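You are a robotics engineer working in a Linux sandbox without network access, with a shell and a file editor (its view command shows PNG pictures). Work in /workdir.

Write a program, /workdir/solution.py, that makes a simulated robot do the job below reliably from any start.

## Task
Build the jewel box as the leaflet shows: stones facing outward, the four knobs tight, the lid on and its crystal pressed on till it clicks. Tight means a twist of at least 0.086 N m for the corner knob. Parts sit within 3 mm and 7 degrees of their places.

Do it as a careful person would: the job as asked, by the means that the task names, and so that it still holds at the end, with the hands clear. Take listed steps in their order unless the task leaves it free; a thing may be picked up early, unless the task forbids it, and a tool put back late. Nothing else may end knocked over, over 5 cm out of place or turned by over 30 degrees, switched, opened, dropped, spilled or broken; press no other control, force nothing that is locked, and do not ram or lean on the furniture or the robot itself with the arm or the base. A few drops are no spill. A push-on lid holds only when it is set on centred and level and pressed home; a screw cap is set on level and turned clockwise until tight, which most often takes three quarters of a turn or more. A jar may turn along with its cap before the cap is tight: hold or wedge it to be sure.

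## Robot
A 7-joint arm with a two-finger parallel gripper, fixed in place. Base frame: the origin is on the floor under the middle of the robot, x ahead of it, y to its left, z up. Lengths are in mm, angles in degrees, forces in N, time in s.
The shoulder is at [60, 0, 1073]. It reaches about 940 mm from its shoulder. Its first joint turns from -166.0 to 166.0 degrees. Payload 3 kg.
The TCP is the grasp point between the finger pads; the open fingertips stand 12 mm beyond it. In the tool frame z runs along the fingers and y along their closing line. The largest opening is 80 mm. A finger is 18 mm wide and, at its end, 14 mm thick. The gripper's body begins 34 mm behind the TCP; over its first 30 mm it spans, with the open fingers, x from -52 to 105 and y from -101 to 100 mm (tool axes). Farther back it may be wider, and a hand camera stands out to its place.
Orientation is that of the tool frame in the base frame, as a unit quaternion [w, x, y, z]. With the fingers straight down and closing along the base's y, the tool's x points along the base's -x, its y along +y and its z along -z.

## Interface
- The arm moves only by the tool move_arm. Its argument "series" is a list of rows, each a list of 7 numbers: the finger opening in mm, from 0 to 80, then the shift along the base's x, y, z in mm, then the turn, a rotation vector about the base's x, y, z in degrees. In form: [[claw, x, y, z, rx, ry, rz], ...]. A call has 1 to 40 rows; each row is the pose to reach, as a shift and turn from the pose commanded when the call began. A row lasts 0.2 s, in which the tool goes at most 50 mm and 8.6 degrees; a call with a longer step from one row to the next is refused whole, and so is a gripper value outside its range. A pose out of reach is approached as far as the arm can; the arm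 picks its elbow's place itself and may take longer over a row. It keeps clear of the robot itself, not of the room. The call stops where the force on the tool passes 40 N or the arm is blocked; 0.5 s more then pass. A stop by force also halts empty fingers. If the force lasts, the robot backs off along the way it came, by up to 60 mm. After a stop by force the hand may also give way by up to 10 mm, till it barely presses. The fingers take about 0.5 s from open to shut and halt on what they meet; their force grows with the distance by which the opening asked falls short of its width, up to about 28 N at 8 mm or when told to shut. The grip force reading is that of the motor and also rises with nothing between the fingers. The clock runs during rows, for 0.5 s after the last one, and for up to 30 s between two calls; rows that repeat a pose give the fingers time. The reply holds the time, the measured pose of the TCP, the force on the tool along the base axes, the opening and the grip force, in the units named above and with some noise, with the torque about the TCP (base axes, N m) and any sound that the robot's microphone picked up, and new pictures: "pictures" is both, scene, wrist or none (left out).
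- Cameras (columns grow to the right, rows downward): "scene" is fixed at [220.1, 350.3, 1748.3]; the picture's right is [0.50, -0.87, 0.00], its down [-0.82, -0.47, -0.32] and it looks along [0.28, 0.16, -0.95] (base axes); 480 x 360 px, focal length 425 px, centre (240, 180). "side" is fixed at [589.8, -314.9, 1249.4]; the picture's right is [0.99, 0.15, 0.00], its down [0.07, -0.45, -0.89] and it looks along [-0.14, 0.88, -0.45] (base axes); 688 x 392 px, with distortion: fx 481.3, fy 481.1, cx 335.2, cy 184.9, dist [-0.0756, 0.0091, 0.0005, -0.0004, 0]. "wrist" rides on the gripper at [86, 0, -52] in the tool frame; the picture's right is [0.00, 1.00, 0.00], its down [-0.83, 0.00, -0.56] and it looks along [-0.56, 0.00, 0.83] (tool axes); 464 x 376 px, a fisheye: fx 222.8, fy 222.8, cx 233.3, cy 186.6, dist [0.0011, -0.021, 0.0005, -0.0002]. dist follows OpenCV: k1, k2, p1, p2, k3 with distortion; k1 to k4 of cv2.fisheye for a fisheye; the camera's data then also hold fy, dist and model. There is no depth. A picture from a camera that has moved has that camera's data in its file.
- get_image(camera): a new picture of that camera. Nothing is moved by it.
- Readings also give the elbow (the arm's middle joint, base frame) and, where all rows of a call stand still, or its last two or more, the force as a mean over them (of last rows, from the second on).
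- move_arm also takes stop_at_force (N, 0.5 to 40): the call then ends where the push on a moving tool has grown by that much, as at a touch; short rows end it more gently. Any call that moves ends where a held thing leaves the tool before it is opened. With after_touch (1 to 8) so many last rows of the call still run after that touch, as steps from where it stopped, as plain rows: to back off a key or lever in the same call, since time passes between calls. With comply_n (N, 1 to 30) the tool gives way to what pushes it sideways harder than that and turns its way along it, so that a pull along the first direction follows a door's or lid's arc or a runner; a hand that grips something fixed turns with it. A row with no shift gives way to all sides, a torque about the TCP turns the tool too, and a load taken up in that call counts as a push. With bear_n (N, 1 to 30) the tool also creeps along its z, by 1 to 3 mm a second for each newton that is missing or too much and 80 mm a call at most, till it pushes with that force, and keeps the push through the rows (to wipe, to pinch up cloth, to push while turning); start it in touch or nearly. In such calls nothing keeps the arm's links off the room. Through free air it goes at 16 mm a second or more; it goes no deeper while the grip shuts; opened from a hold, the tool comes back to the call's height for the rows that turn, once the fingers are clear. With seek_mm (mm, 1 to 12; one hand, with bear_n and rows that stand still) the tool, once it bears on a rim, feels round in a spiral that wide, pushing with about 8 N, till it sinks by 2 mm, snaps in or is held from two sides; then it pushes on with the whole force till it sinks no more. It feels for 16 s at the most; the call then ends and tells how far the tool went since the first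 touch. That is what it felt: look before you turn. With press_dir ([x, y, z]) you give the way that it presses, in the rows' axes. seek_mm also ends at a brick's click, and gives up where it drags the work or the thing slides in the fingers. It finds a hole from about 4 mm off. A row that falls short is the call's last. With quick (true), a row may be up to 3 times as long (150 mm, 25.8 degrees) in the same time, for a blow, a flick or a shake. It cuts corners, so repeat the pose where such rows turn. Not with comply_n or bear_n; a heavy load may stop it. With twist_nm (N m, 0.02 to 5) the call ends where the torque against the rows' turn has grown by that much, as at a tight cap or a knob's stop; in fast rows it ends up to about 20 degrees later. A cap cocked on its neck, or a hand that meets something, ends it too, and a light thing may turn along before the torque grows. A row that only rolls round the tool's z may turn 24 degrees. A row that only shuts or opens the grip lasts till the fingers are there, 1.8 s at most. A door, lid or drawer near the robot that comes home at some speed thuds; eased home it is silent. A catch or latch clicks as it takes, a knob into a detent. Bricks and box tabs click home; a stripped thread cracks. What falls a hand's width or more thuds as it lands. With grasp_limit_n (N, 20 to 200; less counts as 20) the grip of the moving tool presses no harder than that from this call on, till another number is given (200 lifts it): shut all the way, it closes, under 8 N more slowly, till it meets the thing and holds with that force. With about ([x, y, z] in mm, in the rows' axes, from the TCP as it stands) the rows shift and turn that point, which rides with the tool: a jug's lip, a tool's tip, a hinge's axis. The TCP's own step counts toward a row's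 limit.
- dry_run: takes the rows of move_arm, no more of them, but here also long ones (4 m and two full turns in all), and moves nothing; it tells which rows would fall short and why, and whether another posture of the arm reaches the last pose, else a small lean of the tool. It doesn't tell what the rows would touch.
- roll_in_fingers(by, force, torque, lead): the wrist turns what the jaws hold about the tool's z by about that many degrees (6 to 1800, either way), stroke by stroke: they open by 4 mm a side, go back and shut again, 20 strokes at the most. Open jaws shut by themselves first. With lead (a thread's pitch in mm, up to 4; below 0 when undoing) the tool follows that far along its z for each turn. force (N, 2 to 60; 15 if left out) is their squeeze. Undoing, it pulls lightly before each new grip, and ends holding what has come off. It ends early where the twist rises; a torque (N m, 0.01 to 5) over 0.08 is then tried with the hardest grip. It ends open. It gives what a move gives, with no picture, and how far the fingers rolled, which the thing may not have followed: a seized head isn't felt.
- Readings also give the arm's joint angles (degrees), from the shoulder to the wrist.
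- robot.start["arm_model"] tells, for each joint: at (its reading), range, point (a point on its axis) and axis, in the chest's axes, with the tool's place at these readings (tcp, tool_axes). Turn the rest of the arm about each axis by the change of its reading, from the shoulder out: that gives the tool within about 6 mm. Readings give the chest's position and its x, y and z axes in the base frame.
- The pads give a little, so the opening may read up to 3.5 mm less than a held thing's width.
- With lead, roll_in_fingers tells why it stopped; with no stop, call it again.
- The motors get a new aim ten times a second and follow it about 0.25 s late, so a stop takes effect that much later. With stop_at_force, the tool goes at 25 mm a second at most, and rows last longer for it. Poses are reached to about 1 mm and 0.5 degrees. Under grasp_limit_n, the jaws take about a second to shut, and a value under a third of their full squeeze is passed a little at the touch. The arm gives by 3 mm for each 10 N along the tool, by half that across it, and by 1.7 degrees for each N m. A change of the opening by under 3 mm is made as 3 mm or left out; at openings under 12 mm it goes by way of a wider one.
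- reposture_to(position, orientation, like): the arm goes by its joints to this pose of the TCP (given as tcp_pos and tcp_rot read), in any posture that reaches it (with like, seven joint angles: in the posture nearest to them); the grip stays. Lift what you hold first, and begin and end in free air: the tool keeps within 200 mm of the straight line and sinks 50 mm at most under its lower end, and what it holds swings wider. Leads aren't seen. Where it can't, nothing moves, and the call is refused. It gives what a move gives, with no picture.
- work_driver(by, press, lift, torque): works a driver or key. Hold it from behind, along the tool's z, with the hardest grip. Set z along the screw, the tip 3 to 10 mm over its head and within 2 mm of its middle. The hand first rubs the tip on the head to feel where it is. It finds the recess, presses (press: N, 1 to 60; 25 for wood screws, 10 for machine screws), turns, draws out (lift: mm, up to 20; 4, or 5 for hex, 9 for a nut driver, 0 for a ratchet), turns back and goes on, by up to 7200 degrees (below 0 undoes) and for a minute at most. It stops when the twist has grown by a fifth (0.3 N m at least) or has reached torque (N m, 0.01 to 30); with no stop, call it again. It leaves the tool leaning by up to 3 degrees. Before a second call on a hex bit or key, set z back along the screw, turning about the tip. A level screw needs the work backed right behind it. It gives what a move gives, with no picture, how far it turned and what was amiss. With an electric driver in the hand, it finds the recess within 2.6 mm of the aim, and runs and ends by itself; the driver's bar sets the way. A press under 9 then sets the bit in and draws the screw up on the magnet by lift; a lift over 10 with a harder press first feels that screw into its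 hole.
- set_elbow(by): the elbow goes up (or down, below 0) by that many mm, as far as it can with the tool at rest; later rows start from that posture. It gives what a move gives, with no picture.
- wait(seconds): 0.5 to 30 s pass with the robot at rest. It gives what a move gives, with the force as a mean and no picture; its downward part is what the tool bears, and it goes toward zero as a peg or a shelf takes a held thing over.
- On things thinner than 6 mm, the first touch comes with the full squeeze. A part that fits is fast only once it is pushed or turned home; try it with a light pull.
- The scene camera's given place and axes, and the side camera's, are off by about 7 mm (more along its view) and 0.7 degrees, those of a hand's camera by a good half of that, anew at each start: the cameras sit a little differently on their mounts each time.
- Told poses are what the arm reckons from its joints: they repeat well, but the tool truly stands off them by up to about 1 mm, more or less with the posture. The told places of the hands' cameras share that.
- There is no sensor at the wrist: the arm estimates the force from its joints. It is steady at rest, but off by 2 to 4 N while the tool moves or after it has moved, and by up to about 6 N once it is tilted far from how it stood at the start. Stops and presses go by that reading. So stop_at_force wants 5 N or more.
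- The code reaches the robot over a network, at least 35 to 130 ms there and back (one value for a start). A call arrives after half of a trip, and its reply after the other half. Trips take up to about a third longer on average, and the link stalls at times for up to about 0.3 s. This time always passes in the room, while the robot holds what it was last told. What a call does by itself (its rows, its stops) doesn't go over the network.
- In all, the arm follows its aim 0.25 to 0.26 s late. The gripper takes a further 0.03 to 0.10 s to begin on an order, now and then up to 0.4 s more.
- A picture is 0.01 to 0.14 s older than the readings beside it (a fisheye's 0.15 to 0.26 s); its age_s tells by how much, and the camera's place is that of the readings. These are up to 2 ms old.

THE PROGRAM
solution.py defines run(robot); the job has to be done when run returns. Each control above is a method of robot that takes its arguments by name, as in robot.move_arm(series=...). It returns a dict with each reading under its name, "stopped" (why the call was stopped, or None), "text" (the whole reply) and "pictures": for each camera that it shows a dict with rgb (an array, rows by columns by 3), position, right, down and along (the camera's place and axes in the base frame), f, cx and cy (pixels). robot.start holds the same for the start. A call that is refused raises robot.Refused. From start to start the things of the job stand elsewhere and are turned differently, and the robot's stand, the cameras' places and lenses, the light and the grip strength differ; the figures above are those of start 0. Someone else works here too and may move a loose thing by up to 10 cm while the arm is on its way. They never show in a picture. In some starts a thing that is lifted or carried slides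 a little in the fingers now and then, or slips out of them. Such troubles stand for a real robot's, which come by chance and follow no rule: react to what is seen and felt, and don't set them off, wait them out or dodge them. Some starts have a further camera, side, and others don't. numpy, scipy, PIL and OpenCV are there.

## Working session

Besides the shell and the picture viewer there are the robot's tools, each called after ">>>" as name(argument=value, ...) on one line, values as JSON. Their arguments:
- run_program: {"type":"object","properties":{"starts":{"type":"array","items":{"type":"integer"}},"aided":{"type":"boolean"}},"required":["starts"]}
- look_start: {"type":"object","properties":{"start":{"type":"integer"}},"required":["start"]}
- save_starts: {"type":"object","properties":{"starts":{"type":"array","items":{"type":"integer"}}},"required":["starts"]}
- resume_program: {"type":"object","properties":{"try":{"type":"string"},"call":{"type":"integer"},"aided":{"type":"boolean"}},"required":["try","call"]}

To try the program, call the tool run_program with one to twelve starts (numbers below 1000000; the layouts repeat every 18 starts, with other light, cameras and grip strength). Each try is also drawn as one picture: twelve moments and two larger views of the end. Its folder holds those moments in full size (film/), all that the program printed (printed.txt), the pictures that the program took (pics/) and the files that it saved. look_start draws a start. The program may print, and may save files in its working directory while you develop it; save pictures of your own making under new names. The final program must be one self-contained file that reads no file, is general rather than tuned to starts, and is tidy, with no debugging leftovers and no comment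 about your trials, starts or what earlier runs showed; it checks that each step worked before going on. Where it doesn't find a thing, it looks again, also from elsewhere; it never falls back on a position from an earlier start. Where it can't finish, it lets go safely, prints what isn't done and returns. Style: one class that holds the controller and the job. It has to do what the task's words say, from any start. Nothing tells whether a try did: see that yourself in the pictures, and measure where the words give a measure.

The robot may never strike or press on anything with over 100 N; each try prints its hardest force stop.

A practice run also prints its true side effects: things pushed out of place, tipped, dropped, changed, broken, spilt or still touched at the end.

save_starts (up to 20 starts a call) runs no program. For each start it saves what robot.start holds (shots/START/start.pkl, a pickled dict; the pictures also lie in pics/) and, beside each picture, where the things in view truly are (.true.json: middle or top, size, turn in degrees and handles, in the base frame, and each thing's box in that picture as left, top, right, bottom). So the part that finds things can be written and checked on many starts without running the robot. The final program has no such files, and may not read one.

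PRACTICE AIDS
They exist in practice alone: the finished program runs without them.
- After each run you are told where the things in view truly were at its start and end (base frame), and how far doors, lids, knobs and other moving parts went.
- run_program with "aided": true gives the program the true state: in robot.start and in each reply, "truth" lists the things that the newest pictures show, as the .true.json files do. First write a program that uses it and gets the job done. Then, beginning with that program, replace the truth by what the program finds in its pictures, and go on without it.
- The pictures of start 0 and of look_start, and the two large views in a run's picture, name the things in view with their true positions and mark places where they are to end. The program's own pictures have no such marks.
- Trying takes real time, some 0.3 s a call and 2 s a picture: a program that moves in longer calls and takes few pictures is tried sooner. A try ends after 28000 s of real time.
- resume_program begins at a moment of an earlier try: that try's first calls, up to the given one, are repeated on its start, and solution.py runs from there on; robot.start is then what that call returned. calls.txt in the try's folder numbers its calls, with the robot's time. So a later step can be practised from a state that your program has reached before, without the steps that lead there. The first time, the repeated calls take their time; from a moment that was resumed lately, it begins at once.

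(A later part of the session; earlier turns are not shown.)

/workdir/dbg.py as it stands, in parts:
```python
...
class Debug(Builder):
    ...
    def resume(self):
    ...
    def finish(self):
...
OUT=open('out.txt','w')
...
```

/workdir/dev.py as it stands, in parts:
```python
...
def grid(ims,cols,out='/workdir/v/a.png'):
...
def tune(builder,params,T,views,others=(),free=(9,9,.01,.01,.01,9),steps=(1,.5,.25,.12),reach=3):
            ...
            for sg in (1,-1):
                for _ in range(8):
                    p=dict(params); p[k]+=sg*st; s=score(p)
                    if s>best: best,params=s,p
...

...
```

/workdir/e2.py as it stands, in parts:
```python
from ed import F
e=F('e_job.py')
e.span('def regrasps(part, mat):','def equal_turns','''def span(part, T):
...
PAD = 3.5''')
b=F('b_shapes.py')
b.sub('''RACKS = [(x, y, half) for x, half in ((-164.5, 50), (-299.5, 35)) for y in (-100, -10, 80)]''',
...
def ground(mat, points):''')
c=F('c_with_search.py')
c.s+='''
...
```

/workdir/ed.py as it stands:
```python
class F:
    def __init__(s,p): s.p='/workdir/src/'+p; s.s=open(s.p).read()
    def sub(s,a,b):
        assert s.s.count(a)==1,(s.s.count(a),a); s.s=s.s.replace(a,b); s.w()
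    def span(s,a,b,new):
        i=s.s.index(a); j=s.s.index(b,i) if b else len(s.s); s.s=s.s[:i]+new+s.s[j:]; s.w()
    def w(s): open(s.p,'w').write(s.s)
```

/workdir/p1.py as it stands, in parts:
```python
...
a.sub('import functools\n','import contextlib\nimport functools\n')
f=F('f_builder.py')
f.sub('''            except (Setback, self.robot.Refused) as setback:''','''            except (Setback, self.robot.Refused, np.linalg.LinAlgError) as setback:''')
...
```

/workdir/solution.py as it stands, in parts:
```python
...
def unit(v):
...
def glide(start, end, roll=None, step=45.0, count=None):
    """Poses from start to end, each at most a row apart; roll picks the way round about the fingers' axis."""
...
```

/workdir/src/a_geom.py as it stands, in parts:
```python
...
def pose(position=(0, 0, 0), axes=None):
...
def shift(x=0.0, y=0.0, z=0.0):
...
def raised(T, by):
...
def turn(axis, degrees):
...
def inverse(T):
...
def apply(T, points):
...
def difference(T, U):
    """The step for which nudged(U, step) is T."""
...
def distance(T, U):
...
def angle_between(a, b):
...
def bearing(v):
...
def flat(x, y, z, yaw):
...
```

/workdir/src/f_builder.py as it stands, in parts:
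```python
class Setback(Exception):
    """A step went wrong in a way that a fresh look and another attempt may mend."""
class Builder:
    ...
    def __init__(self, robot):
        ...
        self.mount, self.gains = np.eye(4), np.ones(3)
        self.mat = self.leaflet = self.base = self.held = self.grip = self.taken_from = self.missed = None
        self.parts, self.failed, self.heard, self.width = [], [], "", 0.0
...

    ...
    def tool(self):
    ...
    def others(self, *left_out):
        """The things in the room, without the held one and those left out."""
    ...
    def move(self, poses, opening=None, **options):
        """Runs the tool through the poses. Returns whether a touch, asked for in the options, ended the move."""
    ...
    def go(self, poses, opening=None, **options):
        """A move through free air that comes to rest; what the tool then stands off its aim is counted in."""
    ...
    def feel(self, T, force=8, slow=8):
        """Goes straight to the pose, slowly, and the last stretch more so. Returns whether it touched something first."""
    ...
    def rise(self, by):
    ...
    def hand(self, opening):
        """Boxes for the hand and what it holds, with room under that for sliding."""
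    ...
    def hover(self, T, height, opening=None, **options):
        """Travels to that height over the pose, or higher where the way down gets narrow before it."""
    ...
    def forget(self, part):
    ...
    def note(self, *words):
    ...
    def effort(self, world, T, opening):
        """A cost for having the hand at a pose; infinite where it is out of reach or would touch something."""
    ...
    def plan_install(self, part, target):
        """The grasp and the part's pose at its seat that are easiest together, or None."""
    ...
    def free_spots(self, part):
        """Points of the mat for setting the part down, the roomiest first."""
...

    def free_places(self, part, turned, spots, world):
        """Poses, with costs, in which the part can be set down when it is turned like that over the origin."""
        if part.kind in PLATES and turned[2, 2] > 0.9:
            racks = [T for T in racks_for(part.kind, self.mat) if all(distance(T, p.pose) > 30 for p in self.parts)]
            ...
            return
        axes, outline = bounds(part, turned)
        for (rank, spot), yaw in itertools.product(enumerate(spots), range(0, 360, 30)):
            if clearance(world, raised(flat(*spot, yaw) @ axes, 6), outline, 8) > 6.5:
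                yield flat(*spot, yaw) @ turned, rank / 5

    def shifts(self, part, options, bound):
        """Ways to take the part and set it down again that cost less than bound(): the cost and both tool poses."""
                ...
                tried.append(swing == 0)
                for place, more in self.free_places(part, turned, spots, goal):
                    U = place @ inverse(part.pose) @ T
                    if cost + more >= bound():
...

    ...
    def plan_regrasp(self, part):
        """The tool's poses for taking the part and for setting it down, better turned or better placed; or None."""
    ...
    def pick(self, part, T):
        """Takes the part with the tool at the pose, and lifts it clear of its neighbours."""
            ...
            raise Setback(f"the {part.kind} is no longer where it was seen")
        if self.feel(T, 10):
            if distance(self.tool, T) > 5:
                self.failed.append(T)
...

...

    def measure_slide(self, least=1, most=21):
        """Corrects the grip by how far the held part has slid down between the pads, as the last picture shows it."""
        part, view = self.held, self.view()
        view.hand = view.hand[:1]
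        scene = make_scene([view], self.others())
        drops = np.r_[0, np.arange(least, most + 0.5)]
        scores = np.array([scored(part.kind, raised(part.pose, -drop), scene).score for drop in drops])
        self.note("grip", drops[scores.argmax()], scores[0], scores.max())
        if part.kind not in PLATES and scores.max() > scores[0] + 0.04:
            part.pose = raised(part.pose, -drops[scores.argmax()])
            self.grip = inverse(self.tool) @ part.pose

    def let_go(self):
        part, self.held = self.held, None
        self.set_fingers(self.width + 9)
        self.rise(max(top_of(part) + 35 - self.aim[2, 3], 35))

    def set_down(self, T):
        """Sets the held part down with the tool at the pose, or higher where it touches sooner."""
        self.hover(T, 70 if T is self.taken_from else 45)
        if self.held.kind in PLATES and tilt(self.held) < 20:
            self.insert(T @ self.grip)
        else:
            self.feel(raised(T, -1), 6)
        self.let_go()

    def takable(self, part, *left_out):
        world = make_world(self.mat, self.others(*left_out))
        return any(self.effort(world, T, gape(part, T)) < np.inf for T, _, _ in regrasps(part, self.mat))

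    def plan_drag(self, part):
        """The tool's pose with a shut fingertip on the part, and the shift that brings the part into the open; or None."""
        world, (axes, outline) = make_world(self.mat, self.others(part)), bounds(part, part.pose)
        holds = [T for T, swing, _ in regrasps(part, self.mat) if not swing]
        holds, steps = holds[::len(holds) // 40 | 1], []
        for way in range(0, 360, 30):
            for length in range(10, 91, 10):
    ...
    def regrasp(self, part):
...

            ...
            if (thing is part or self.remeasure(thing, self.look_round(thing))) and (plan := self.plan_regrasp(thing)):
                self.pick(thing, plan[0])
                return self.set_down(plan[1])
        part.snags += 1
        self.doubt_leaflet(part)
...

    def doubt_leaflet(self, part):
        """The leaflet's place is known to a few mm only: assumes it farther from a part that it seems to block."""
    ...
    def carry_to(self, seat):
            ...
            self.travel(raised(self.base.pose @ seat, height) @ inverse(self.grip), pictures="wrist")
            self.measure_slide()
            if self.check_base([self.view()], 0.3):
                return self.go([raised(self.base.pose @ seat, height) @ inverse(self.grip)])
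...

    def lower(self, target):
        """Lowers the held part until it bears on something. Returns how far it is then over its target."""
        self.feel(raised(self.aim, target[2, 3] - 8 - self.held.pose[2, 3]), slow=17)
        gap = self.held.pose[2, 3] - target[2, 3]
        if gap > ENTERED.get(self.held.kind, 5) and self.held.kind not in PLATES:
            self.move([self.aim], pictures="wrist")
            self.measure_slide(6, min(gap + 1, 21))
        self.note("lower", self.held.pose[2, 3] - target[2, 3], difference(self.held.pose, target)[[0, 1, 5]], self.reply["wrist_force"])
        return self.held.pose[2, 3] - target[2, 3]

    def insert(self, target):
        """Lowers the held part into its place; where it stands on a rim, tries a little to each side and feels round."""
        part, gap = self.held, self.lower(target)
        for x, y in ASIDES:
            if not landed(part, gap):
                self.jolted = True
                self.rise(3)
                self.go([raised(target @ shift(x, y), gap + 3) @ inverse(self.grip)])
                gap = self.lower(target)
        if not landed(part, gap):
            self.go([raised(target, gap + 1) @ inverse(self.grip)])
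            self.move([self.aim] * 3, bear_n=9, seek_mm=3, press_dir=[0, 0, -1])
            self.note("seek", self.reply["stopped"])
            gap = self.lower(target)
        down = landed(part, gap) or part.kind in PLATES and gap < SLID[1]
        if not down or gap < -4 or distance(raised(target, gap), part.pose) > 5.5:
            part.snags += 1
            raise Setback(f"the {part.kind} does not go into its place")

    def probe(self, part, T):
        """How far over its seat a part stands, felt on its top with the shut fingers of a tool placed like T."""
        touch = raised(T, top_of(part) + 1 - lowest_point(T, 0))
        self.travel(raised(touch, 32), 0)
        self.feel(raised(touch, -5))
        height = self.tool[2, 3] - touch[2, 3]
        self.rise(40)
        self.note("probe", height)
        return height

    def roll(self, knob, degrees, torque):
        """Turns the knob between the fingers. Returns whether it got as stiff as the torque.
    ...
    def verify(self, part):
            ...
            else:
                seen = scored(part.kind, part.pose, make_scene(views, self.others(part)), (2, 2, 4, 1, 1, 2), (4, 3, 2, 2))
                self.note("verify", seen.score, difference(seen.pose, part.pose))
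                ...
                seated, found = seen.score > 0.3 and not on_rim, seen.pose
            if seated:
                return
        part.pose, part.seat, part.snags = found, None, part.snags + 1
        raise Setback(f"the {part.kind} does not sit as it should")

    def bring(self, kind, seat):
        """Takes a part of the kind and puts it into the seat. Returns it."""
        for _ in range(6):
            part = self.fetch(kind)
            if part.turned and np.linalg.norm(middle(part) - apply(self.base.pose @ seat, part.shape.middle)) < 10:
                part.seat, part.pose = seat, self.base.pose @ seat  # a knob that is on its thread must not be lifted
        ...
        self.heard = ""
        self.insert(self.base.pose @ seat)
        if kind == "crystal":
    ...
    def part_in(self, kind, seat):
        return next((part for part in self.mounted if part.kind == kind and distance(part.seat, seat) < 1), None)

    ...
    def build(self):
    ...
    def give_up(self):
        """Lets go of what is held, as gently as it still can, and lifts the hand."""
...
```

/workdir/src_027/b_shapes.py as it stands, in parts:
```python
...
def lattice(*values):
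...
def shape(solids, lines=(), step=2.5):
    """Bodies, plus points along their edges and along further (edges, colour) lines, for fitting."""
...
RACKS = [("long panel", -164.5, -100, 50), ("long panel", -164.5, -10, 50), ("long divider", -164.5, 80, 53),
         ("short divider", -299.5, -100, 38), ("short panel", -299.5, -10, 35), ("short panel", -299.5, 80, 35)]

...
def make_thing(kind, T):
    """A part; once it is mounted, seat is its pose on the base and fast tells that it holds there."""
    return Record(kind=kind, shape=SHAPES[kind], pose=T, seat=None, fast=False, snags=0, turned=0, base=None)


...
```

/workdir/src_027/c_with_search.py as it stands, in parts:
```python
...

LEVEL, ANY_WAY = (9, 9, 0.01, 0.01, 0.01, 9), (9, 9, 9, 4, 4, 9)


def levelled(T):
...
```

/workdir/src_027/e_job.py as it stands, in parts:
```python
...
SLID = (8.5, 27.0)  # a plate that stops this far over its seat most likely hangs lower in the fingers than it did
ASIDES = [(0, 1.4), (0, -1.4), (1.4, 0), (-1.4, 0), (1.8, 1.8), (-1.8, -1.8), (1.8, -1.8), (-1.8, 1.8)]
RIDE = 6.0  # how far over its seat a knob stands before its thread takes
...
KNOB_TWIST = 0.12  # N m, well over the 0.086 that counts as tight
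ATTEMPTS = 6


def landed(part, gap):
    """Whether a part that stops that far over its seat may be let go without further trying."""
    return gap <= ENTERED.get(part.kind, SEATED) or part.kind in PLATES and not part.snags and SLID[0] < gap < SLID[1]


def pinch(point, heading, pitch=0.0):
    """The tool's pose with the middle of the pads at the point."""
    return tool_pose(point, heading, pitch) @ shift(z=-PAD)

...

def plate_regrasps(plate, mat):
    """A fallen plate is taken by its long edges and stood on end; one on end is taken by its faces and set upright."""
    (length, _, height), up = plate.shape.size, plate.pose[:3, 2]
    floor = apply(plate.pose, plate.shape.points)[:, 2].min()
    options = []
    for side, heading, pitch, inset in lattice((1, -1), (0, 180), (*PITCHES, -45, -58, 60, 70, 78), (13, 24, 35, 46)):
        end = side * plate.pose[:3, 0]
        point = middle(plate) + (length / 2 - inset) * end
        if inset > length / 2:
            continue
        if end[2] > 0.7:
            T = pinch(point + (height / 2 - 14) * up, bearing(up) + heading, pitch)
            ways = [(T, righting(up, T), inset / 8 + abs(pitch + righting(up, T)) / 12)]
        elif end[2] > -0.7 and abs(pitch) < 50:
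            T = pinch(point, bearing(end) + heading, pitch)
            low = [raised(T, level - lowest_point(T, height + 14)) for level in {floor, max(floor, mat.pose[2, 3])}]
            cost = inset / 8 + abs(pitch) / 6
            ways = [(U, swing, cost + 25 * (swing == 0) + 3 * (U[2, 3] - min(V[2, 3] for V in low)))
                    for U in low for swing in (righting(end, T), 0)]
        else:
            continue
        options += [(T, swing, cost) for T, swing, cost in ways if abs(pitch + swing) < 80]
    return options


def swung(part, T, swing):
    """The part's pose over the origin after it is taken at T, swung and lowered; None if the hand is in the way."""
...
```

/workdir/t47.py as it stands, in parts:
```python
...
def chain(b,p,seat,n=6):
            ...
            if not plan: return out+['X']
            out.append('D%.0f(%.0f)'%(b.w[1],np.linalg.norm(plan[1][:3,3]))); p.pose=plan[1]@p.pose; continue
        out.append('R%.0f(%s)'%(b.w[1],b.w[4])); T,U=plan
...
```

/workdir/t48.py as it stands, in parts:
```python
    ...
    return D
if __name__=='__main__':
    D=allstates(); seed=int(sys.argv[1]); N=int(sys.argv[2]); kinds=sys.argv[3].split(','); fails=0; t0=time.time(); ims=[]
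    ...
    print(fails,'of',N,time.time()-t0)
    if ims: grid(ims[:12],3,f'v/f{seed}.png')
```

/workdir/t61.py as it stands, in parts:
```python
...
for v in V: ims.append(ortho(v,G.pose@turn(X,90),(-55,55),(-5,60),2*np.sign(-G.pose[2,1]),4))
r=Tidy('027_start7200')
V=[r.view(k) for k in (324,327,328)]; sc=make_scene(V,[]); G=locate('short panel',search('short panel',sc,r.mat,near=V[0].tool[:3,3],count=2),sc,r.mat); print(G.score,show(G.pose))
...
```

```bash
cd /workdir && cat > p2.py <<'E'
from ed import F
e=F('e_job.py')
e.sub('ATTEMPTS = 6','ATTEMPTS = 10')
e.span('def landed(part, gap):','def pinch(','''def landed(part, gap):
    """Whether a part that stops that far over its seat may be let go without further trying."""
    if "panel" in part.kind:
        return gap < SLID[1]
    return gap <= ENTERED.get(part.kind, SEATED) or part.kind in PLATES and not part.snags and SLID[0] < gap < SLID[1]


''')
e.span('def plate_regrasps(','def swung(','''def plate_regrasps(plate, mat):
    """A fallen plate is taken by two edges and stood up; one on end is taken by its faces and set upright."""
    (length, _, height), (along, _, up) = plate.shape.size, plate.pose[:3, :3].T
    floor = apply(plate.pose, plate.shape.points)[:, 2].min()
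    options = []
    if abs(along[2]) > 0.7:
        end = along * np.sign(along[2])
        for heading, pitch, inset in lattice((0, 180), (*PITCHES, -45, -58, 60, 70, 78), (13, 24)):
            T = pinch(middle(plate) + (length / 2 - inset) * end + (height / 2 - 14) * up, bearing(up) + heading, pitch)
            options.append((T, righting(up, T), inset / 8 + abs(pitch + righting(up, T)) / 12))
    else:
        ends = [(side * along, length, height) for side in (1, -1)] + [(side * up, height, length) for side in (1, -1)]
        for (end, long, wide), (heading, pitch, inset) in itertools.product(ends, lattice((0, 180), PITCHES, (13, 24, 35, 46))):
            if inset < long / 2 + 2 and wide < 72 and end[2] > -0.7:
                T = pinch(middle(plate) + (long / 2 - inset) * end, bearing(end) + heading, pitch)
                sunk = raised(T, min(floor - lowest_point(T, wide + 14), 0))
                for lift in {max(0, level - lowest_point(sunk, wide + 14)) for level in (floor, mat.pose[2, 3])}:
                    cost = inset / 8 + abs(pitch) / 6 + 3 * lift + 6 * (wide > long)
                    options += [(raised(sunk, lift), swing, cost + 25 * (swing == 0)) for swing in (righting(end, T), 0)]
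    return [(T, swing, cost) for T, swing, cost in options if angle_between((T @ turn(Y, swing))[:3, 2], -Z) < 80]


''')
b=F('f_builder.py')
b.span('    def measure_slide(','    def let_go(','''    def measure_slide(self, least=1, most=21):
        """Corrects the grip by how far the held part has slid down between the pads, as the last picture shows it."""
        part, scene = self.held, self.grip_scene()
        drops = np.r_[0, np.arange(least, min(most, top_of(part) - lowest_point(self.tool, 0) - 1) + 0.5)]
        scores = np.array([scored(part.kind, raised(part.pose, -drop), scene).score for drop in drops])
        self.note("grip", drops[scores.argmax()], scores[0], scores.max())
        if scores.max() > scores[0] + 0.04:
            self.correct_grip(raised(part.pose, -drops[scores.argmax()]))

    def grip_scene(self):
        """The last picture, as a scene in which to find the held part."""
        view = self.view()
        view.hand = view.hand[:1]
        return make_scene([view], self.others())

    def correct_grip(self, T):
        self.held.pose, self.grip = T, inverse(self.tool) @ T

''')
b.span('    def set_down(','    def takable(','''    def set_down(self, T):
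        """Sets the held part down with the tool at the pose, or higher where it touches sooner."""
        self.hover(T, 70 if T is self.way_back else 45)
        target = T @ self.grip
        if any(distance(target, rack) < 5 for rack in racks_for(self.held.kind, self.mat)) and tilt(self.held) < 20:
            self.insert(target, lambda gap: gap <= SEATED)
        else:
            self.feel(raised(T, -1), 6)
        self.let_go()

    def open_place(self):
        """The tool's pose for standing the held part on the open mat."""
        part, world = self.held, make_world(self.mat, self.others())
        places = [(cost + self.effort(world, U @ inverse(self.grip), self.width + 9), U @ inverse(self.grip))
                  for U, cost in self.free_places(part, np.eye(4), self.free_spots(part)[:8], world)]
        cost, T = min(places, key=lambda place: place[0], default=(np.inf, None))
        return T if cost < np.inf else self.way_back

''')
b.s=b.s.replace('taken_from','way_back'); b.w()
b.span('        if part.kind in PLATES and turned[2, 2] > 0.9:','        axes, outline = bounds(part, turned)','')
b.sub('''    def shifts(self''','''    def free_racks(self, plate, turned):
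        """The same for the empty racks, which take a plate that is turned upright."""
        racks = [T for T in racks_for(plate.kind, self.mat) if all(distance(T, p.pose) > 30 for p in self.others(plate))]
        racks = [T for T in racks if distance(T, plate.pose) > 30 or tilt(plate) > 20]
        return [(T @ turn(Z, yaw - bearing(turned[:3, 0])) @ turned, 0) for T in racks for yaw in (0, 180)]

    def shifts(self''')
b.sub('''                for place, more in self.free_places(part, turned, spots, goal):
''','''                racks = self.free_racks(part, turned) if part.kind in PLATES and turned[2, 2] > 0.9 else []
                upright = 8 * (part.kind in PLATES and abs(turned[2, 2]) > 0.9)  # it stands safer in a rack
                for place, more in itertools.chain(racks, self.free_places(part, turned, spots, goal, upright)):
''')
b.sub('def free_places(self, part, turned, spots, world):','def free_places(self, part, turned, spots, world, cost=0):')
b.sub('@ turned, rank / 5','@ turned, cost + rank / 5')
b.sub('''            self.measure_slide()
            if self.check''','''            if self.held.kind not in PLATES:
                self.measure_slide()
            if self.check''')
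b.span('    def lower(','    def probe(','''    def lower(self, target):
        """Lowers the held part until it bears on something. Returns how far it is then over its target."""
        part = self.held
        self.feel(raised(self.aim, target[2, 3] - 8 - part.pose[2, 3]), slow=17)
        gap = part.pose[2, 3] - target[2, 3]
        if part.kind == "lid" and gap > SEATED:
            self.move([self.aim], pictures="wrist")
            on_rim = raised(part.pose, min(4 - gap, 0))
            self.correct_grip(scored("lid", on_rim, self.grip_scene(), (1, 1, 0.5, 0.01, 0.01, 3), WIDE_REACH).pose)
        elif part.kind not in PLATES and gap > ENTERED.get(part.kind, 5):
            self.move([self.aim], pictures="wrist")
            self.measure_slide(6, gap + 1)
        self.note("lower", part.pose[2, 3] - target[2, 3], difference(part.pose, target)[[0, 1, 5]], self.reply["wrist_force"])
        return part.pose[2, 3] - target[2, 3]

    def insert(self, target, down):
        """Lowers the held part until its gap counts as down; on a rim, it tries a little to each side and feels round.

        A plate that stops high up has most likely turned in the fingers, and is not worked against its neighbours.
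        """
        part, gap = self.held, self.lower(target)
        for x, y in ASIDES[part.kind != "lid":]:
            if down(gap) or part.kind in PLATES and gap > SLID[1] and not part.balked:
                break
            self.jolted = True
            self.rise(3)
            self.go([raised(target @ shift(x, y), gap + 3) @ inverse(self.grip)])
            gap = self.lower(target)
        if not down(gap) and part.kind in ("post", *GEMS):
            self.go([raised(target, gap + 1) @ inverse(self.grip)])
            self.move([self.aim] * 3, bear_n=9, seek_mm=3, press_dir=[0, 0, -1])
            self.note("seek", self.reply["stopped"])
            gap = self.lower(target)
        if not (down(gap) or part.kind in PLATES and gap < SLID[1]) or gap < -4 or distance(raised(target, gap), part.pose) > 5.5:
            part.snags, part.balked, self.jolted = part.snags + 1, True, True
            if part.kind in PLATES:
                self.way_back = self.open_place()
            raise Setback(f"the {part.kind} does not go into its place")

''')
b.sub('self.insert(self.base.pose @ seat)','self.insert(self.base.pose @ seat, functools.partial(landed, part))')
b.span('''                seen = scored(part.kind, part.pose, make_scene(views, self.others(part)), (2, 2, 4''','''            if seated:''','''                scene, large = make_scene(views, self.others(part)), part.kind in ("frame", "lid")
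                seen = scored(part.kind, part.pose, scene, *([ANY_WAY, WIDE_REACH] if large else [(2, 2, 4, 1, 1, 2), (4, 3, 2, 2)]))
                self.note("verify", seen.score, difference(seen.pose, part.pose))
                on_rim = part.kind == "lid" and seen.pose[2, 3] > part.pose[2, 3] + 1.7
                seated, found = seen.score > 0.3 and not (on_rim or large and distance(seen.pose, part.pose) > 3), seen.pose
''')
b.sub('''            if seated:
                return
''','''            if seated:
                if part.kind == "lid":
                    part.seat = shift(*(inverse(self.base.pose) @ found - part.seat)[:2, 3]) @ part.seat
                return
''')
b.sub('''        """Takes a part of the kind and puts it into the seat. Returns it."""
''','''        """Takes a part of the kind and puts it into the seat. Returns it."""
        if kind == "crystal":
            seat = shift(*self.part_in(*STEPS[-2]).seat[:2, 3]) @ seat
''')
b.sub('distance(part.seat, seat) < 1)','distance(part.seat, seat) < 10)')
b.sub('        for _ in range(6):\n            part = self.fetch','        for _ in range(8):\n            part = self.fetch')
e.sub('ASIDES = [(0, 1.4)','ASIDES = [(0, 0), (0, 1.4)')
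s=F('b_shapes.py'); s.sub('snags=0, turned=0','snags=0, balked=False, turned=0')
v=F('c_with_search.py'); v.sub('LEVEL, ANY_WAY = (9, 9, 0.01, 0.01, 0.01, 9), (9, 9, 9, 4, 4, 9)\n','LEVEL, ANY_WAY = (9, 9, 0.01, 0.01, 0.01, 9), (9, 9, 9, 4, 4, 9)\nWIDE_REACH = (12, 9, 7, 5, 3, 2, 2)\n')
E
python p2.py && cat > t64.py <<'E'
from t48 import *
def flatplate(kind,at,yaw,face,mat):
    T=flat(*at[:2],0,yaw)@turn(X,90*face)@shift(*-SHAPES[kind].middle); pts=apply(T,SHAPES[kind].points); g=ground(mat,pts)
    return raised(T,g.max()-pts[:,2].min()),np.ptp(g)
def chain2(b,p,seat,n=7):
    out=[]
    for _ in range(n):
        if tilt(p)<20 and b.plan_install(p,b.base.pose@seat): return out+['I%.0f'%b.w[1]]
        plan=b.plan_regrasp(p) if b.takable(p) else None
        if not plan:
            near=[q for q in b.loose if q.kind in ("post","lid",*GEMS) and 0<distance(q.pose,p.pose)<150]
            bl=[] if b.takable(p) else [q for q in near if b.takable(p,q) and b.plan_regrasp(q)]
            if bl: b.forget(bl[0]); out.append('N'); continue
            b.doubt_leaflet(p); plan=b.plan_drag(p) if tilt(p)>45 else None
            if not plan: return out+['X']
            out.append('D%.0f(%.0f)'%(b.w[1],np.linalg.norm(plan[1][:3,3]))); p.pose=plan[1]@p.pose; continue
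        T,U=plan; w=span(p,T); p.pose=rested(p.kind,U@inverse(T)@p.pose,b.mat)
        if tilt(p)>160 and 'panel' in p.kind: p.pose=head_toward(p,Z)
        state='rack' if any(distance(p.pose,r)<3 for r in racks_for(p.kind,b.mat)) else 'up' if tilt(p)<20 else 'end' if abs(p.pose[2,0])>.7 else 'flat'
        out.append('R%.0f(w%.0f %.0f>%.0f %s)'%(b.w[1],w,*b.w[4],state))
    return out+['X']
def allstates():
    D={}
    for f in sorted(glob.glob('runs/02[24]*/states.pkl')):
        n=int(f.split('start')[1].split('/')[0])%18
        for s in pickle.load(open(f,'rb')): D[n,s['step']]=s
    return D
if __name__=='__main__':
    D=allstates(); seed=int(sys.argv[1]); N=int(sys.argv[2]); fails=0; t0=time.time(); ims=[]
    if seed==0:
        for n,at,yaw in ((0,(350,696),130+90),(0,(402,654),130.5),(7,(169,794),118.7)):
            b=make(D[n,7],n); p=[q for q in b.loose if q.kind=='short panel'][0]
            if at[0]==350:
                from t54 import Tidy
                r=Tidy('027_start7200'); V=[r.view(k) for k in (221,222,224)]; sc=make_scene(V,[]); p.pose=locate('short panel',search('short panel',sc,r.mat,near=V[0].tool[:3,3],count=2),sc,r.mat).pose
            else: p.pose,_=flatplate(p.kind,at,yaw,1,b.mat)
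            ims.append(topview(b,sc=.7)); t=time.time(); print(chain2(b,p,STEPS[7][1]),time.time()-t)
        grid(ims,2); sys.exit()
    for trial in ([int(x) for x in sys.argv[3].split(',')] if len(sys.argv)>3 else range(N)):
        rng=np.random.default_rng(seed*1000+trial)
        keys=[k for k in sorted(D) if STEPS[k[1]][0] in PLATES]; n,step=keys[rng.integers(len(keys))]; kind,seat=STEPS[step]
        b=make(D[n,step],n); c=[q for q in b.loose if q.kind==kind]
        p=min(c,key=lambda p:distance(p.pose,b.base.pose)); old=middle(p)
        tree=cKDTree(make_world(b.mat,b.others(p)).cloud)
        for _ in range(500):
            at=old+(b.base.pose[:3,3]-old)*rng.random()**2+np.r_[rng.normal(0,25,2),0]
            p.pose,step_=flatplate(kind,at,rng.uniform(0,360),rng.choice([1,-1]),b.mat)
            if step_>0 or (np.abs(apply(inverse(b.base.pose),middle(p))[:2])<(71,56)).all(): continue
            axes,outline=bounds(p,p.pose)
            if clearance(make_world(b.mat,b.others(p)),raised(axes,1.5),outline)>0.3: break
        else: continue
        P=p.pose; t=time.time(); r=chain2(b,p,seat); t=time.time()-t; fails+=r[-1]=='X'; Q=p.pose; p.pose=P
        print(trial,n,step,'mat',apply(inverse(b.mat.pose),middle(p))[:2].round(),'r%.0f'%np.hypot(*(middle(p)[:2]-[60,0])),' '.join(r),'t%.0f'%t,flush=True)
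        if r[-1]=='X': ims.append(topview(b,[(middle(p),(0,0,255))],sc=.62,label='%d %s'%(trial,kind)))
    print(fails,'of',N,time.time()-t0)
    if ims: grid(ims[:12],3,f'v/f{seed}.png')
E
python t64.py 0 0; (timeout 500 python t64.py 1 25 > a.log &) ; timeout 500 python t64.py 2 25; sleep 5; cat a.log
```

```text
Traceback (most recent call last):
  File "/workdir/t64.py", line 37, in <module>
    ims.append(topview(b,sc=.7)); t=time.time(); print(chain2(b,p,STEPS[7][1]),time.time()-t)
                                                       ~~~~~~^^^^^^^^^^^^^^^^^
  File "/workdir/t64.py", line 20, in chain2
    out.append('R%.0f(w%.0f %.0f>%.0f %s)'%(b.w[1],w,*b.w[4],state))
                                           ^^^^^^^^^^^^^^^^^^^^^^^^
TypeError: Value after * must be an iterable, not int
Traceback (most recent call last):
  File "/workdir/t64.py", line 52, in <module>
    P=p.pose; t=time.time(); r=chain2(b,p,seat); t=time.time()-t; fails+=r[-1]=='X'; Q=p.pose; p.pose=P
                               ~~~~~~^^^^^^^^^^
  File "/workdir/t64.py", line 20, in chain2
    out.append('R%.0f(w%.0f %.0f>%.0f %s)'%(b.w[1],w,*b.w[4],state))
                                           ^^^^^^^^^^^^^^^^^^^^^^^^
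TypeError: Value after * must be an iterable, not int
Traceback (most recent call last):
  File "/workdir/t64.py", line 52, in <module>
    P=p.pose; t=time.time(); r=chain2(b,p,seat); t=time.time()-t; fails+=r[-1]=='X'; Q=p.pose; p.pose=P
                               ~~~~~~^^^^^^^^^^
  File "/workdir/t64.py", line 20, in chain2
    out.append('R%.0f(w%.0f %.0f>%.0f %s)'%(b.w[1],w,*b.w[4],state))
                                           ^^^^^^^^^^^^^^^^^^^^^^^^
TypeError: Value after * must be an iterable, not int
```

```bash
cd /workdir && sed -i 's/\*b.w\[4\],state/*b.w[3],state/' t64.py; export OMP_NUM_THREADS=1 OPENBLAS_NUM_THREADS=1; python t64.py 0 0; (timeout 450 python t64.py 1 25 > a.log &) ; timeout 450 python t64.py 2 25; sleep 5; cat a.log
```

```text
['R53(w69 29>69 up)', 'I0'] 6.057931423187256
['R63(w69 14>76 up)', 'I0'] 16.264795064926147
['R66(w69 14>76 up)', 'I0'] 12.915398597717285
0 4 5 mat [-175.  -68.] r545 R38(w55 14>76 end) R17(w4 47>43 up) I0 t1
1 0 6 mat [-178.   42.] r752 R63(w69 14>76 up) I0 t9
2 15 5 mat [-151.  -71.] r599 R36(w55 14>76 end) R17(w4 14>76 up) I2 t1
3 14 6 mat [-242.   37.] r703 R72(w55 0>0 flat) R35(w55 14>76 end) R20(w4 14>76 up) I1 t5
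4 12 8 mat [-174.   80.] r704 R35(w44 14>76 end) R9(w3 45>45 rack) I1 t1
5 5 7 mat [-183.   32.] r587 R50(w69 14>76 up) I1 t0
6 2 8 mat [-145.   70.] r594 R47(w44 38>52 end) R17(w3 29>61 up) I1 t1
7 7 4 mat [-160.  -21.] r688 R36(w55 14>76 end) R3(w4 78>12 rack) I4 t1
8 12 4 mat [-161.   14.] r638 R71(w55 0>0 flat) R33(w55 14>76 end) R17(w4 14>76 up) I2 t4
9 16 5 mat [-164.  -66.] r478 R37(w55 14>76 end) R10(w4 45>45 rack) I2 t1
10 13 8 mat [-165.   80.] r693 R70(w44 0>0 flat) R31(w44 14>76 end) R5(w3 78>12 rack) I1 t4
11 12 8 mat [-163.   58.] r680 R40(w44 14>76 end) R3(w3 78>12 rack) I1 t1
12 15 7 mat [-174.   18.] r687 R36(w55 14>76 end) R5(w4 60>30 rack) I2 t1
13 8 7 mat [-188.   31.] r570 R64(w69 14>76 up) I1 t14
14 6 9 mat [-292.  -43.] r687 R37(w44 14>76 end) R3(w3 78>12 rack) I6 t1
15 14 5 mat [-56. -62.] r517 R41(w55 27>63 end) R3(w4 78>12 rack) I2 t1
16 3 8 mat [-157.   87.] r670 R39(w44 14>76 end) R4(w3 78>12 rack) I1 t1
17 7 8 mat [-144.   74.] r762 N R46(w44 38>52 end) R13(w3 60>30 up) I1 t4
18 5 7 mat [-180.   38.] r590 R70(w55 0>0 flat) R37(w55 14>76 end) R5(w4 78>12 rack) I0 t11
19 5 7 mat [-148.   22.] r559 R78(w55 14>14 flat) R37(w55 14>76 end) R3(w4 78>12 rack) I0 t10
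20 0 8 mat [-71.  78.] r758 X t4
21 13 7 mat [-155.   43.] r657 N R48(w55 47>43 end) R7(w4 47>43 rack) I1 t7
22 12 8 mat [-161.   87.] r707 R74(w44 0>0 flat) R31(w44 14>76 end) R17(w3 29>61 up) I1 t8
23 8 7 mat [-152.   27.] r548 R90(w69 27>27 flat) R35(w55 14>76 end) R20(w4 14>76 up) I0 t11
24 4 6 mat [-175.   37.] r621 R36(w55 14>76 end) R18(w4 29>61 up) I0 t1
1 of 25 101.69105195999146
0 3 8 mat [-157.   83.] r667 R39(w44 14>76 end) R5(w3 78>12 rack) I1 t0
1 16 5 mat [-160.  -57.] r484 R37(w55 14>76 end) R3(w4 78>12 rack) I0 t0
2 10 9 mat [-234.  -54.] r617 D-5(60) R70(w44 0>0 flat) R37(w44 14>76 end) R6(w3 70>20 rack) I6 t19
3 5 6 mat [-296.   47.] r671 R37(w55 14>76 end) R5(w4 78>12 rack) I0 t1
4 13 4 mat [-160.   -3.] r622 R35(w55 14>76 end) R3(w4 70>20 rack) I0 t0
5 7 8 mat [-161.   83.] r779 R38(w44 14>76 end) R3(w3 78>12 rack) I1 t1
6 9 5 mat [-143.  -60.] r526 R38(w55 14>76 end) R5(w4 78>12 rack) I4 t1
7 0 9 mat [-79.  25.] r708 N R51(w44 47>43 end) R8(w3 45>45 rack) I6 t5
8 6 6 mat [-294.   45.] r754 R74(w69 0>0 flat) R37(w55 14>76 end) R3(w4 78>12 rack) I1 t16
9 13 4 mat [-174.    4.] r636 R35(w55 14>76 end) R5(w4 60>30 rack) I0 t0
10 12 6 mat [-246.   36.] r686 R71(w55 0>0 flat) R36(w55 14>76 end) R14(w4 47>43 up) I0 t12
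11 5 4 mat [-181.  -31.] r537 R69(w55 0>0 flat) R35(w55 14>76 end) R3(w4 78>12 rack) I0 t3
12 13 6 mat [-312.   38.] r753 X t1
13 2 7 mat [-300.   23.] r648 R34(w55 14>76 end) R5(w4 60>30 rack) I0 t0
14 10 8 mat [-149.   75.] r690 R36(w44 14>76 end) R18(w3 29>61 up) I1 t1
15 10 4 mat [-167.   -5.] r626 R74(w55 0>0 flat) R38(w55 14>76 end) R8(w4 45>45 rack) I2 t2
16 11 7 mat [-267.   33.] r598 R48(w69 14>76 up) I1 t0
17 17 8 mat [-138.   50.] r629 R42(w44 27>63 end) R3(w3 78>12 rack) I1 t1
18 16 4 mat [-167.  -11.] r530 R79(w55 14>14 flat) R38(w55 14>76 end) R3(w4 70>20 rack) I0 t1
19 6 4 mat [-158.    8.] r649 R83(w55 14>14 flat) R39(w55 14>76 end) R3(w4 78>12 rack) I4 t6
20 15 6 mat [-234.   28.] r727 R65(w69 14>76 up) I0 t18
21 3 4 mat [-160.  -12.] r575 R66(w55 0>0 flat) R30(w55 14>76 end) R4(w4 78>12 rack) I0 t3
22 15 8 mat [-79.  80.] r706 D2(90) R36(w44 14>76 end) R8(w3 58>32 rack) I1 t4
23 4 8 mat [-47.  44.] r551 R41(w44 27>63 end) R17(w3 29>61 up) I1 t1
24 10 4 mat [-155.  -26.] r602 R79(w55 14>14 flat) R43(w55 14>76 end) R10(w4 70>20 rack) I2 t3
1 of 25 100.65027856826782
```

```bash
cd /workdir && cat > p3.py <<'E'
from ed import F
e=F('e_job.py')
e.span('                sunk = raised(','    return [(T, swing, cost) for T, swing, cost in options','''                T = raised(T, floor - lowest_point(T, wide + 14))
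                for lift in {0, max(0, mat.pose[2, 3] - floor)}:
                    cost = inset / 8 + abs(pitch) / 6 + 3 * lift + 6 * (wide > long)
                    options += [(raised(T, lift), swing, cost + 25 * (swing == 0)) for swing in (righting(end, T), 0)]
''')
b=F('f_builder.py')
b.sub('''        if self.feel(T, 10):
''','''        by_edges = part.kind in PLATES and self.width > 20  # of a flat plate, the tips only get hold right on the ground
        if self.feel(raised(T, -4), 6) if by_edges else self.feel(T, 10):
''')
E
python p3.py; cat > x10.py <<'E'

import zlib
class Dropper(Debug):
    def __init__(self, robot):
        super().__init__(robot)
        rng=np.random.default_rng(zlib.crc32(str(robot.start['arm_model']['point']).encode()+robot.start['pictures']['scene']['rgb'].tobytes()[:3000]))
        self.drops={int(k):float(rng.uniform(0.05,0.45)) for k in (rng.choice([4,5]),rng.choice([6,7]),8,9)}
        if rng.random()<.5: self.drops[9]=-1
        self.note('drops',self.drops)
    def carry_to(self,seat):
        k=int(self.tag.split(':')[1])
        if k in self.drops:
            f=self.drops.pop(k)
            if f<0:
                self.grip=shift(z=PAD)@turn(Y,-25)@shift(z=-PAD)@self.grip; self.note('PIVOT'); self.rise(30)
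            else:
                d=(self.base.pose[:3,3]-self.aim[:3,3])*[1,1,0]; d=unit(d)*min(f*np.linalg.norm(d),np.linalg.norm(d)-150)
                self.go(glide(self.aim,shift(*d*.6)@self.aim))
                part,self.held=self.held,None
                self.move(glide(self.aim,shift(*d*.4)@self.aim,count=3)+[shift(*d*.4)@self.aim]*2,self.width+8)
                part.pose=rested(part.kind,self.tool@self.grip,self.mat); self.note('DROP',f,np.linalg.norm(d))
                raise Setback('dropped on purpose')
        super().carry_to(seat)
    def mount_part(self,kind,seat):
        if kind=='frame': raise StopIteration
        super().mount_part(kind,seat)
    def persist(self, action, *a):
        try: super().persist(action,*a)
        except Setback:
            if not a or a[0] not in PLATES: raise
            self.note('GAVE UP STEP'); print('gave up',a[0]); self.give_up()
ATTEMPTS=7
def run(robot):
    b=Dropper(robot)
    try: b.resume(); b.build()
    except StopIteration: pass
    except Exception: traceback.print_exc(file=OUT); print('CRASH')
    b.finish()
E
export OMP_NUM_THREADS=1 OPENBLAS_NUM_THREADS=1; python t64.py 0 0; timeout 200 python t64.py 1 8; sh mk.sh x10.py; python -m pyflakes solution.py 2>/dev/null | head; sed -n '/def pick/,/def lift/p' src/f_builder.py; cat > t65.py <<'E'
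from t64 import *
D=allstates()
for n in range(0,18,2):
    if (n,9) not in D: continue
    b=make(D[n,9],n); p=[q for q in b.loose if q.kind=='short divider'][0]; G,_=b.plan_install(p,b.base.pose@STEPS[9][1])
    b.held,b.grip,b.width,b.way_back=p,inverse(G),3,None; t=time.time(); T=b.open_place()
    print(n,(G[:3,3]).round(),round(angle_between(G[:3,2],-Z)),None if T is None else apply(inverse(b.mat.pose),(T@b.grip)[:3,3]).round(),'%.1f'%(time.time()-t))
E
python t65.py
```

```text
['R40(w69 29>69 up)', 'I0'] 4.905128240585327
['R38(w69 14>76 up)', 'I0'] 13.656936645507812
['R40(w69 14>76 up)', 'I0'] 6.1789186000823975
0 3 8 mat [-157.   83.] r667 R12(w44 14>76 end) R5(w3 78>12 rack) I1 t0
1 16 5 mat [-160.  -57.] r484 R11(w55 14>76 end) R3(w4 78>12 rack) I0 t0
2 10 9 mat [-234.  -54.] r617 D-5(60) R34(w44 0>0 flat) R11(w44 14>76 end) R6(w3 70>20 rack) I6 t8
3 5 6 mat [-296.   47.] r671 R12(w55 14>76 end) R5(w4 78>12 rack) I0 t1
4 13 4 mat [-160.   -3.] r622 R10(w55 14>76 end) R3(w4 70>20 rack) I0 t0
5 7 8 mat [-161.   83.] r779 R11(w44 14>76 end) R3(w3 78>12 rack) I1 t1
6 9 5 mat [-143.  -60.] r526 R11(w55 27>63 end) R5(w4 70>20 rack) I0 t0
7 0 9 mat [-79.  25.] r708 N R18(w44 47>43 end) R8(w3 45>45 rack) I6 t5
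0 of 8 15.819355010986328
    def pick(self, part, T):
        """Takes the part with the tool at the pose, and lifts it clear of its neighbours."""
        self.width = span(part, T)
        self.hover(T, max(top_of(part) + 30 - T[2, 3], 30), gape(part, T), pictures="wrist")
        scene = make_scene([self.view()], self.others(part))
        check = scored(part.kind, part.pose, scene, (2, 2, 0.01, 0.01, 0.01, 2), (4, 3, 2))
        self.note("pre", check.score, exposure(part, scene), difference(check.pose, part.pose)[[0, 1, 5]])
        confirmed = self.missed is not None and distance(self.missed, part.pose) < 3
        if not confirmed and exposure(part, scene) > 0.6 and (check.score < 0.2 or distance(check.pose, part.pose) > 3):
            self.missed = part.pose
            raise Setback(f"the {part.kind} is no longer where it was seen")
        by_edges = part.kind in PLATES and self.width > 20  # of a flat plate, the tips only get hold right on the ground
        if self.feel(raised(T, -4), 6) if by_edges else self.feel(T, 10):
            if distance(self.tool, T) > 5:
                self.failed.append(T)
                raise Setback(f"the fingers met something on the way to the {part.kind}")
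            self.rise(0.5)
        self.set_fingers(0)
        self.note("shut", self.reply["opening"], self.width, self.tool[2, 3] - T[2, 3])
        if self.reply["opening"] < EMPTY or abs(self.reply["opening"] - self.width) > 3.5:
            self.failed.append(T)
            raise Setback(f"the fingers did not close properly on the {part.kind}")
        along = (inverse(self.tool) @ T)[:3, 3] * [part.kind in ("post", "frame", *PLATES), 0, 1]
        self.held, self.grip, self.way_back = part, shift(*along) @ inverse(T) @ part.pose, T
        self.lift()

    def lift(self):
0 [23.  0. 36.] 10 [343. -96.   0.] 0.3
2 [23.  0. 36.] 10 [344. -38.   0.] 0.4
4 [23.  0. 36.] 10 [-164.   29.    0.] 0.4
6 [-23.  -0.  36.] 10 [-35. -96.   0.] 0.3
8 [23.  0. 36.] 10 [344. -38.   0.] 0.4
10 [-23.  -0.  36.] 10 [-164.   29.    0.] 0.4
12 [23.  0. 36.] 10 [344. -58.  -0.] 0.3
14 [-23.  -0.  36.] 10 [234. -38.  -0.] 0.4
16 [-23.  -0.  36.] 10 [-164.  -67.    0.] 0.4
```

```bash
cd /workdir && cat > p4.py <<'E'
from ed import F
b=F('f_builder.py')
b.sub('''                self.pick(thing, plan[0])
                return self.set_down(plan[1])
''','''                place = plan[1] @ inverse(plan[0]) @ thing.pose
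                self.pick(thing, plan[0])
                return self.set_down(place @ inverse(self.grip))
''')
E
python p4.py; sh mk.sh x10.py
```

```text
(no output)
```

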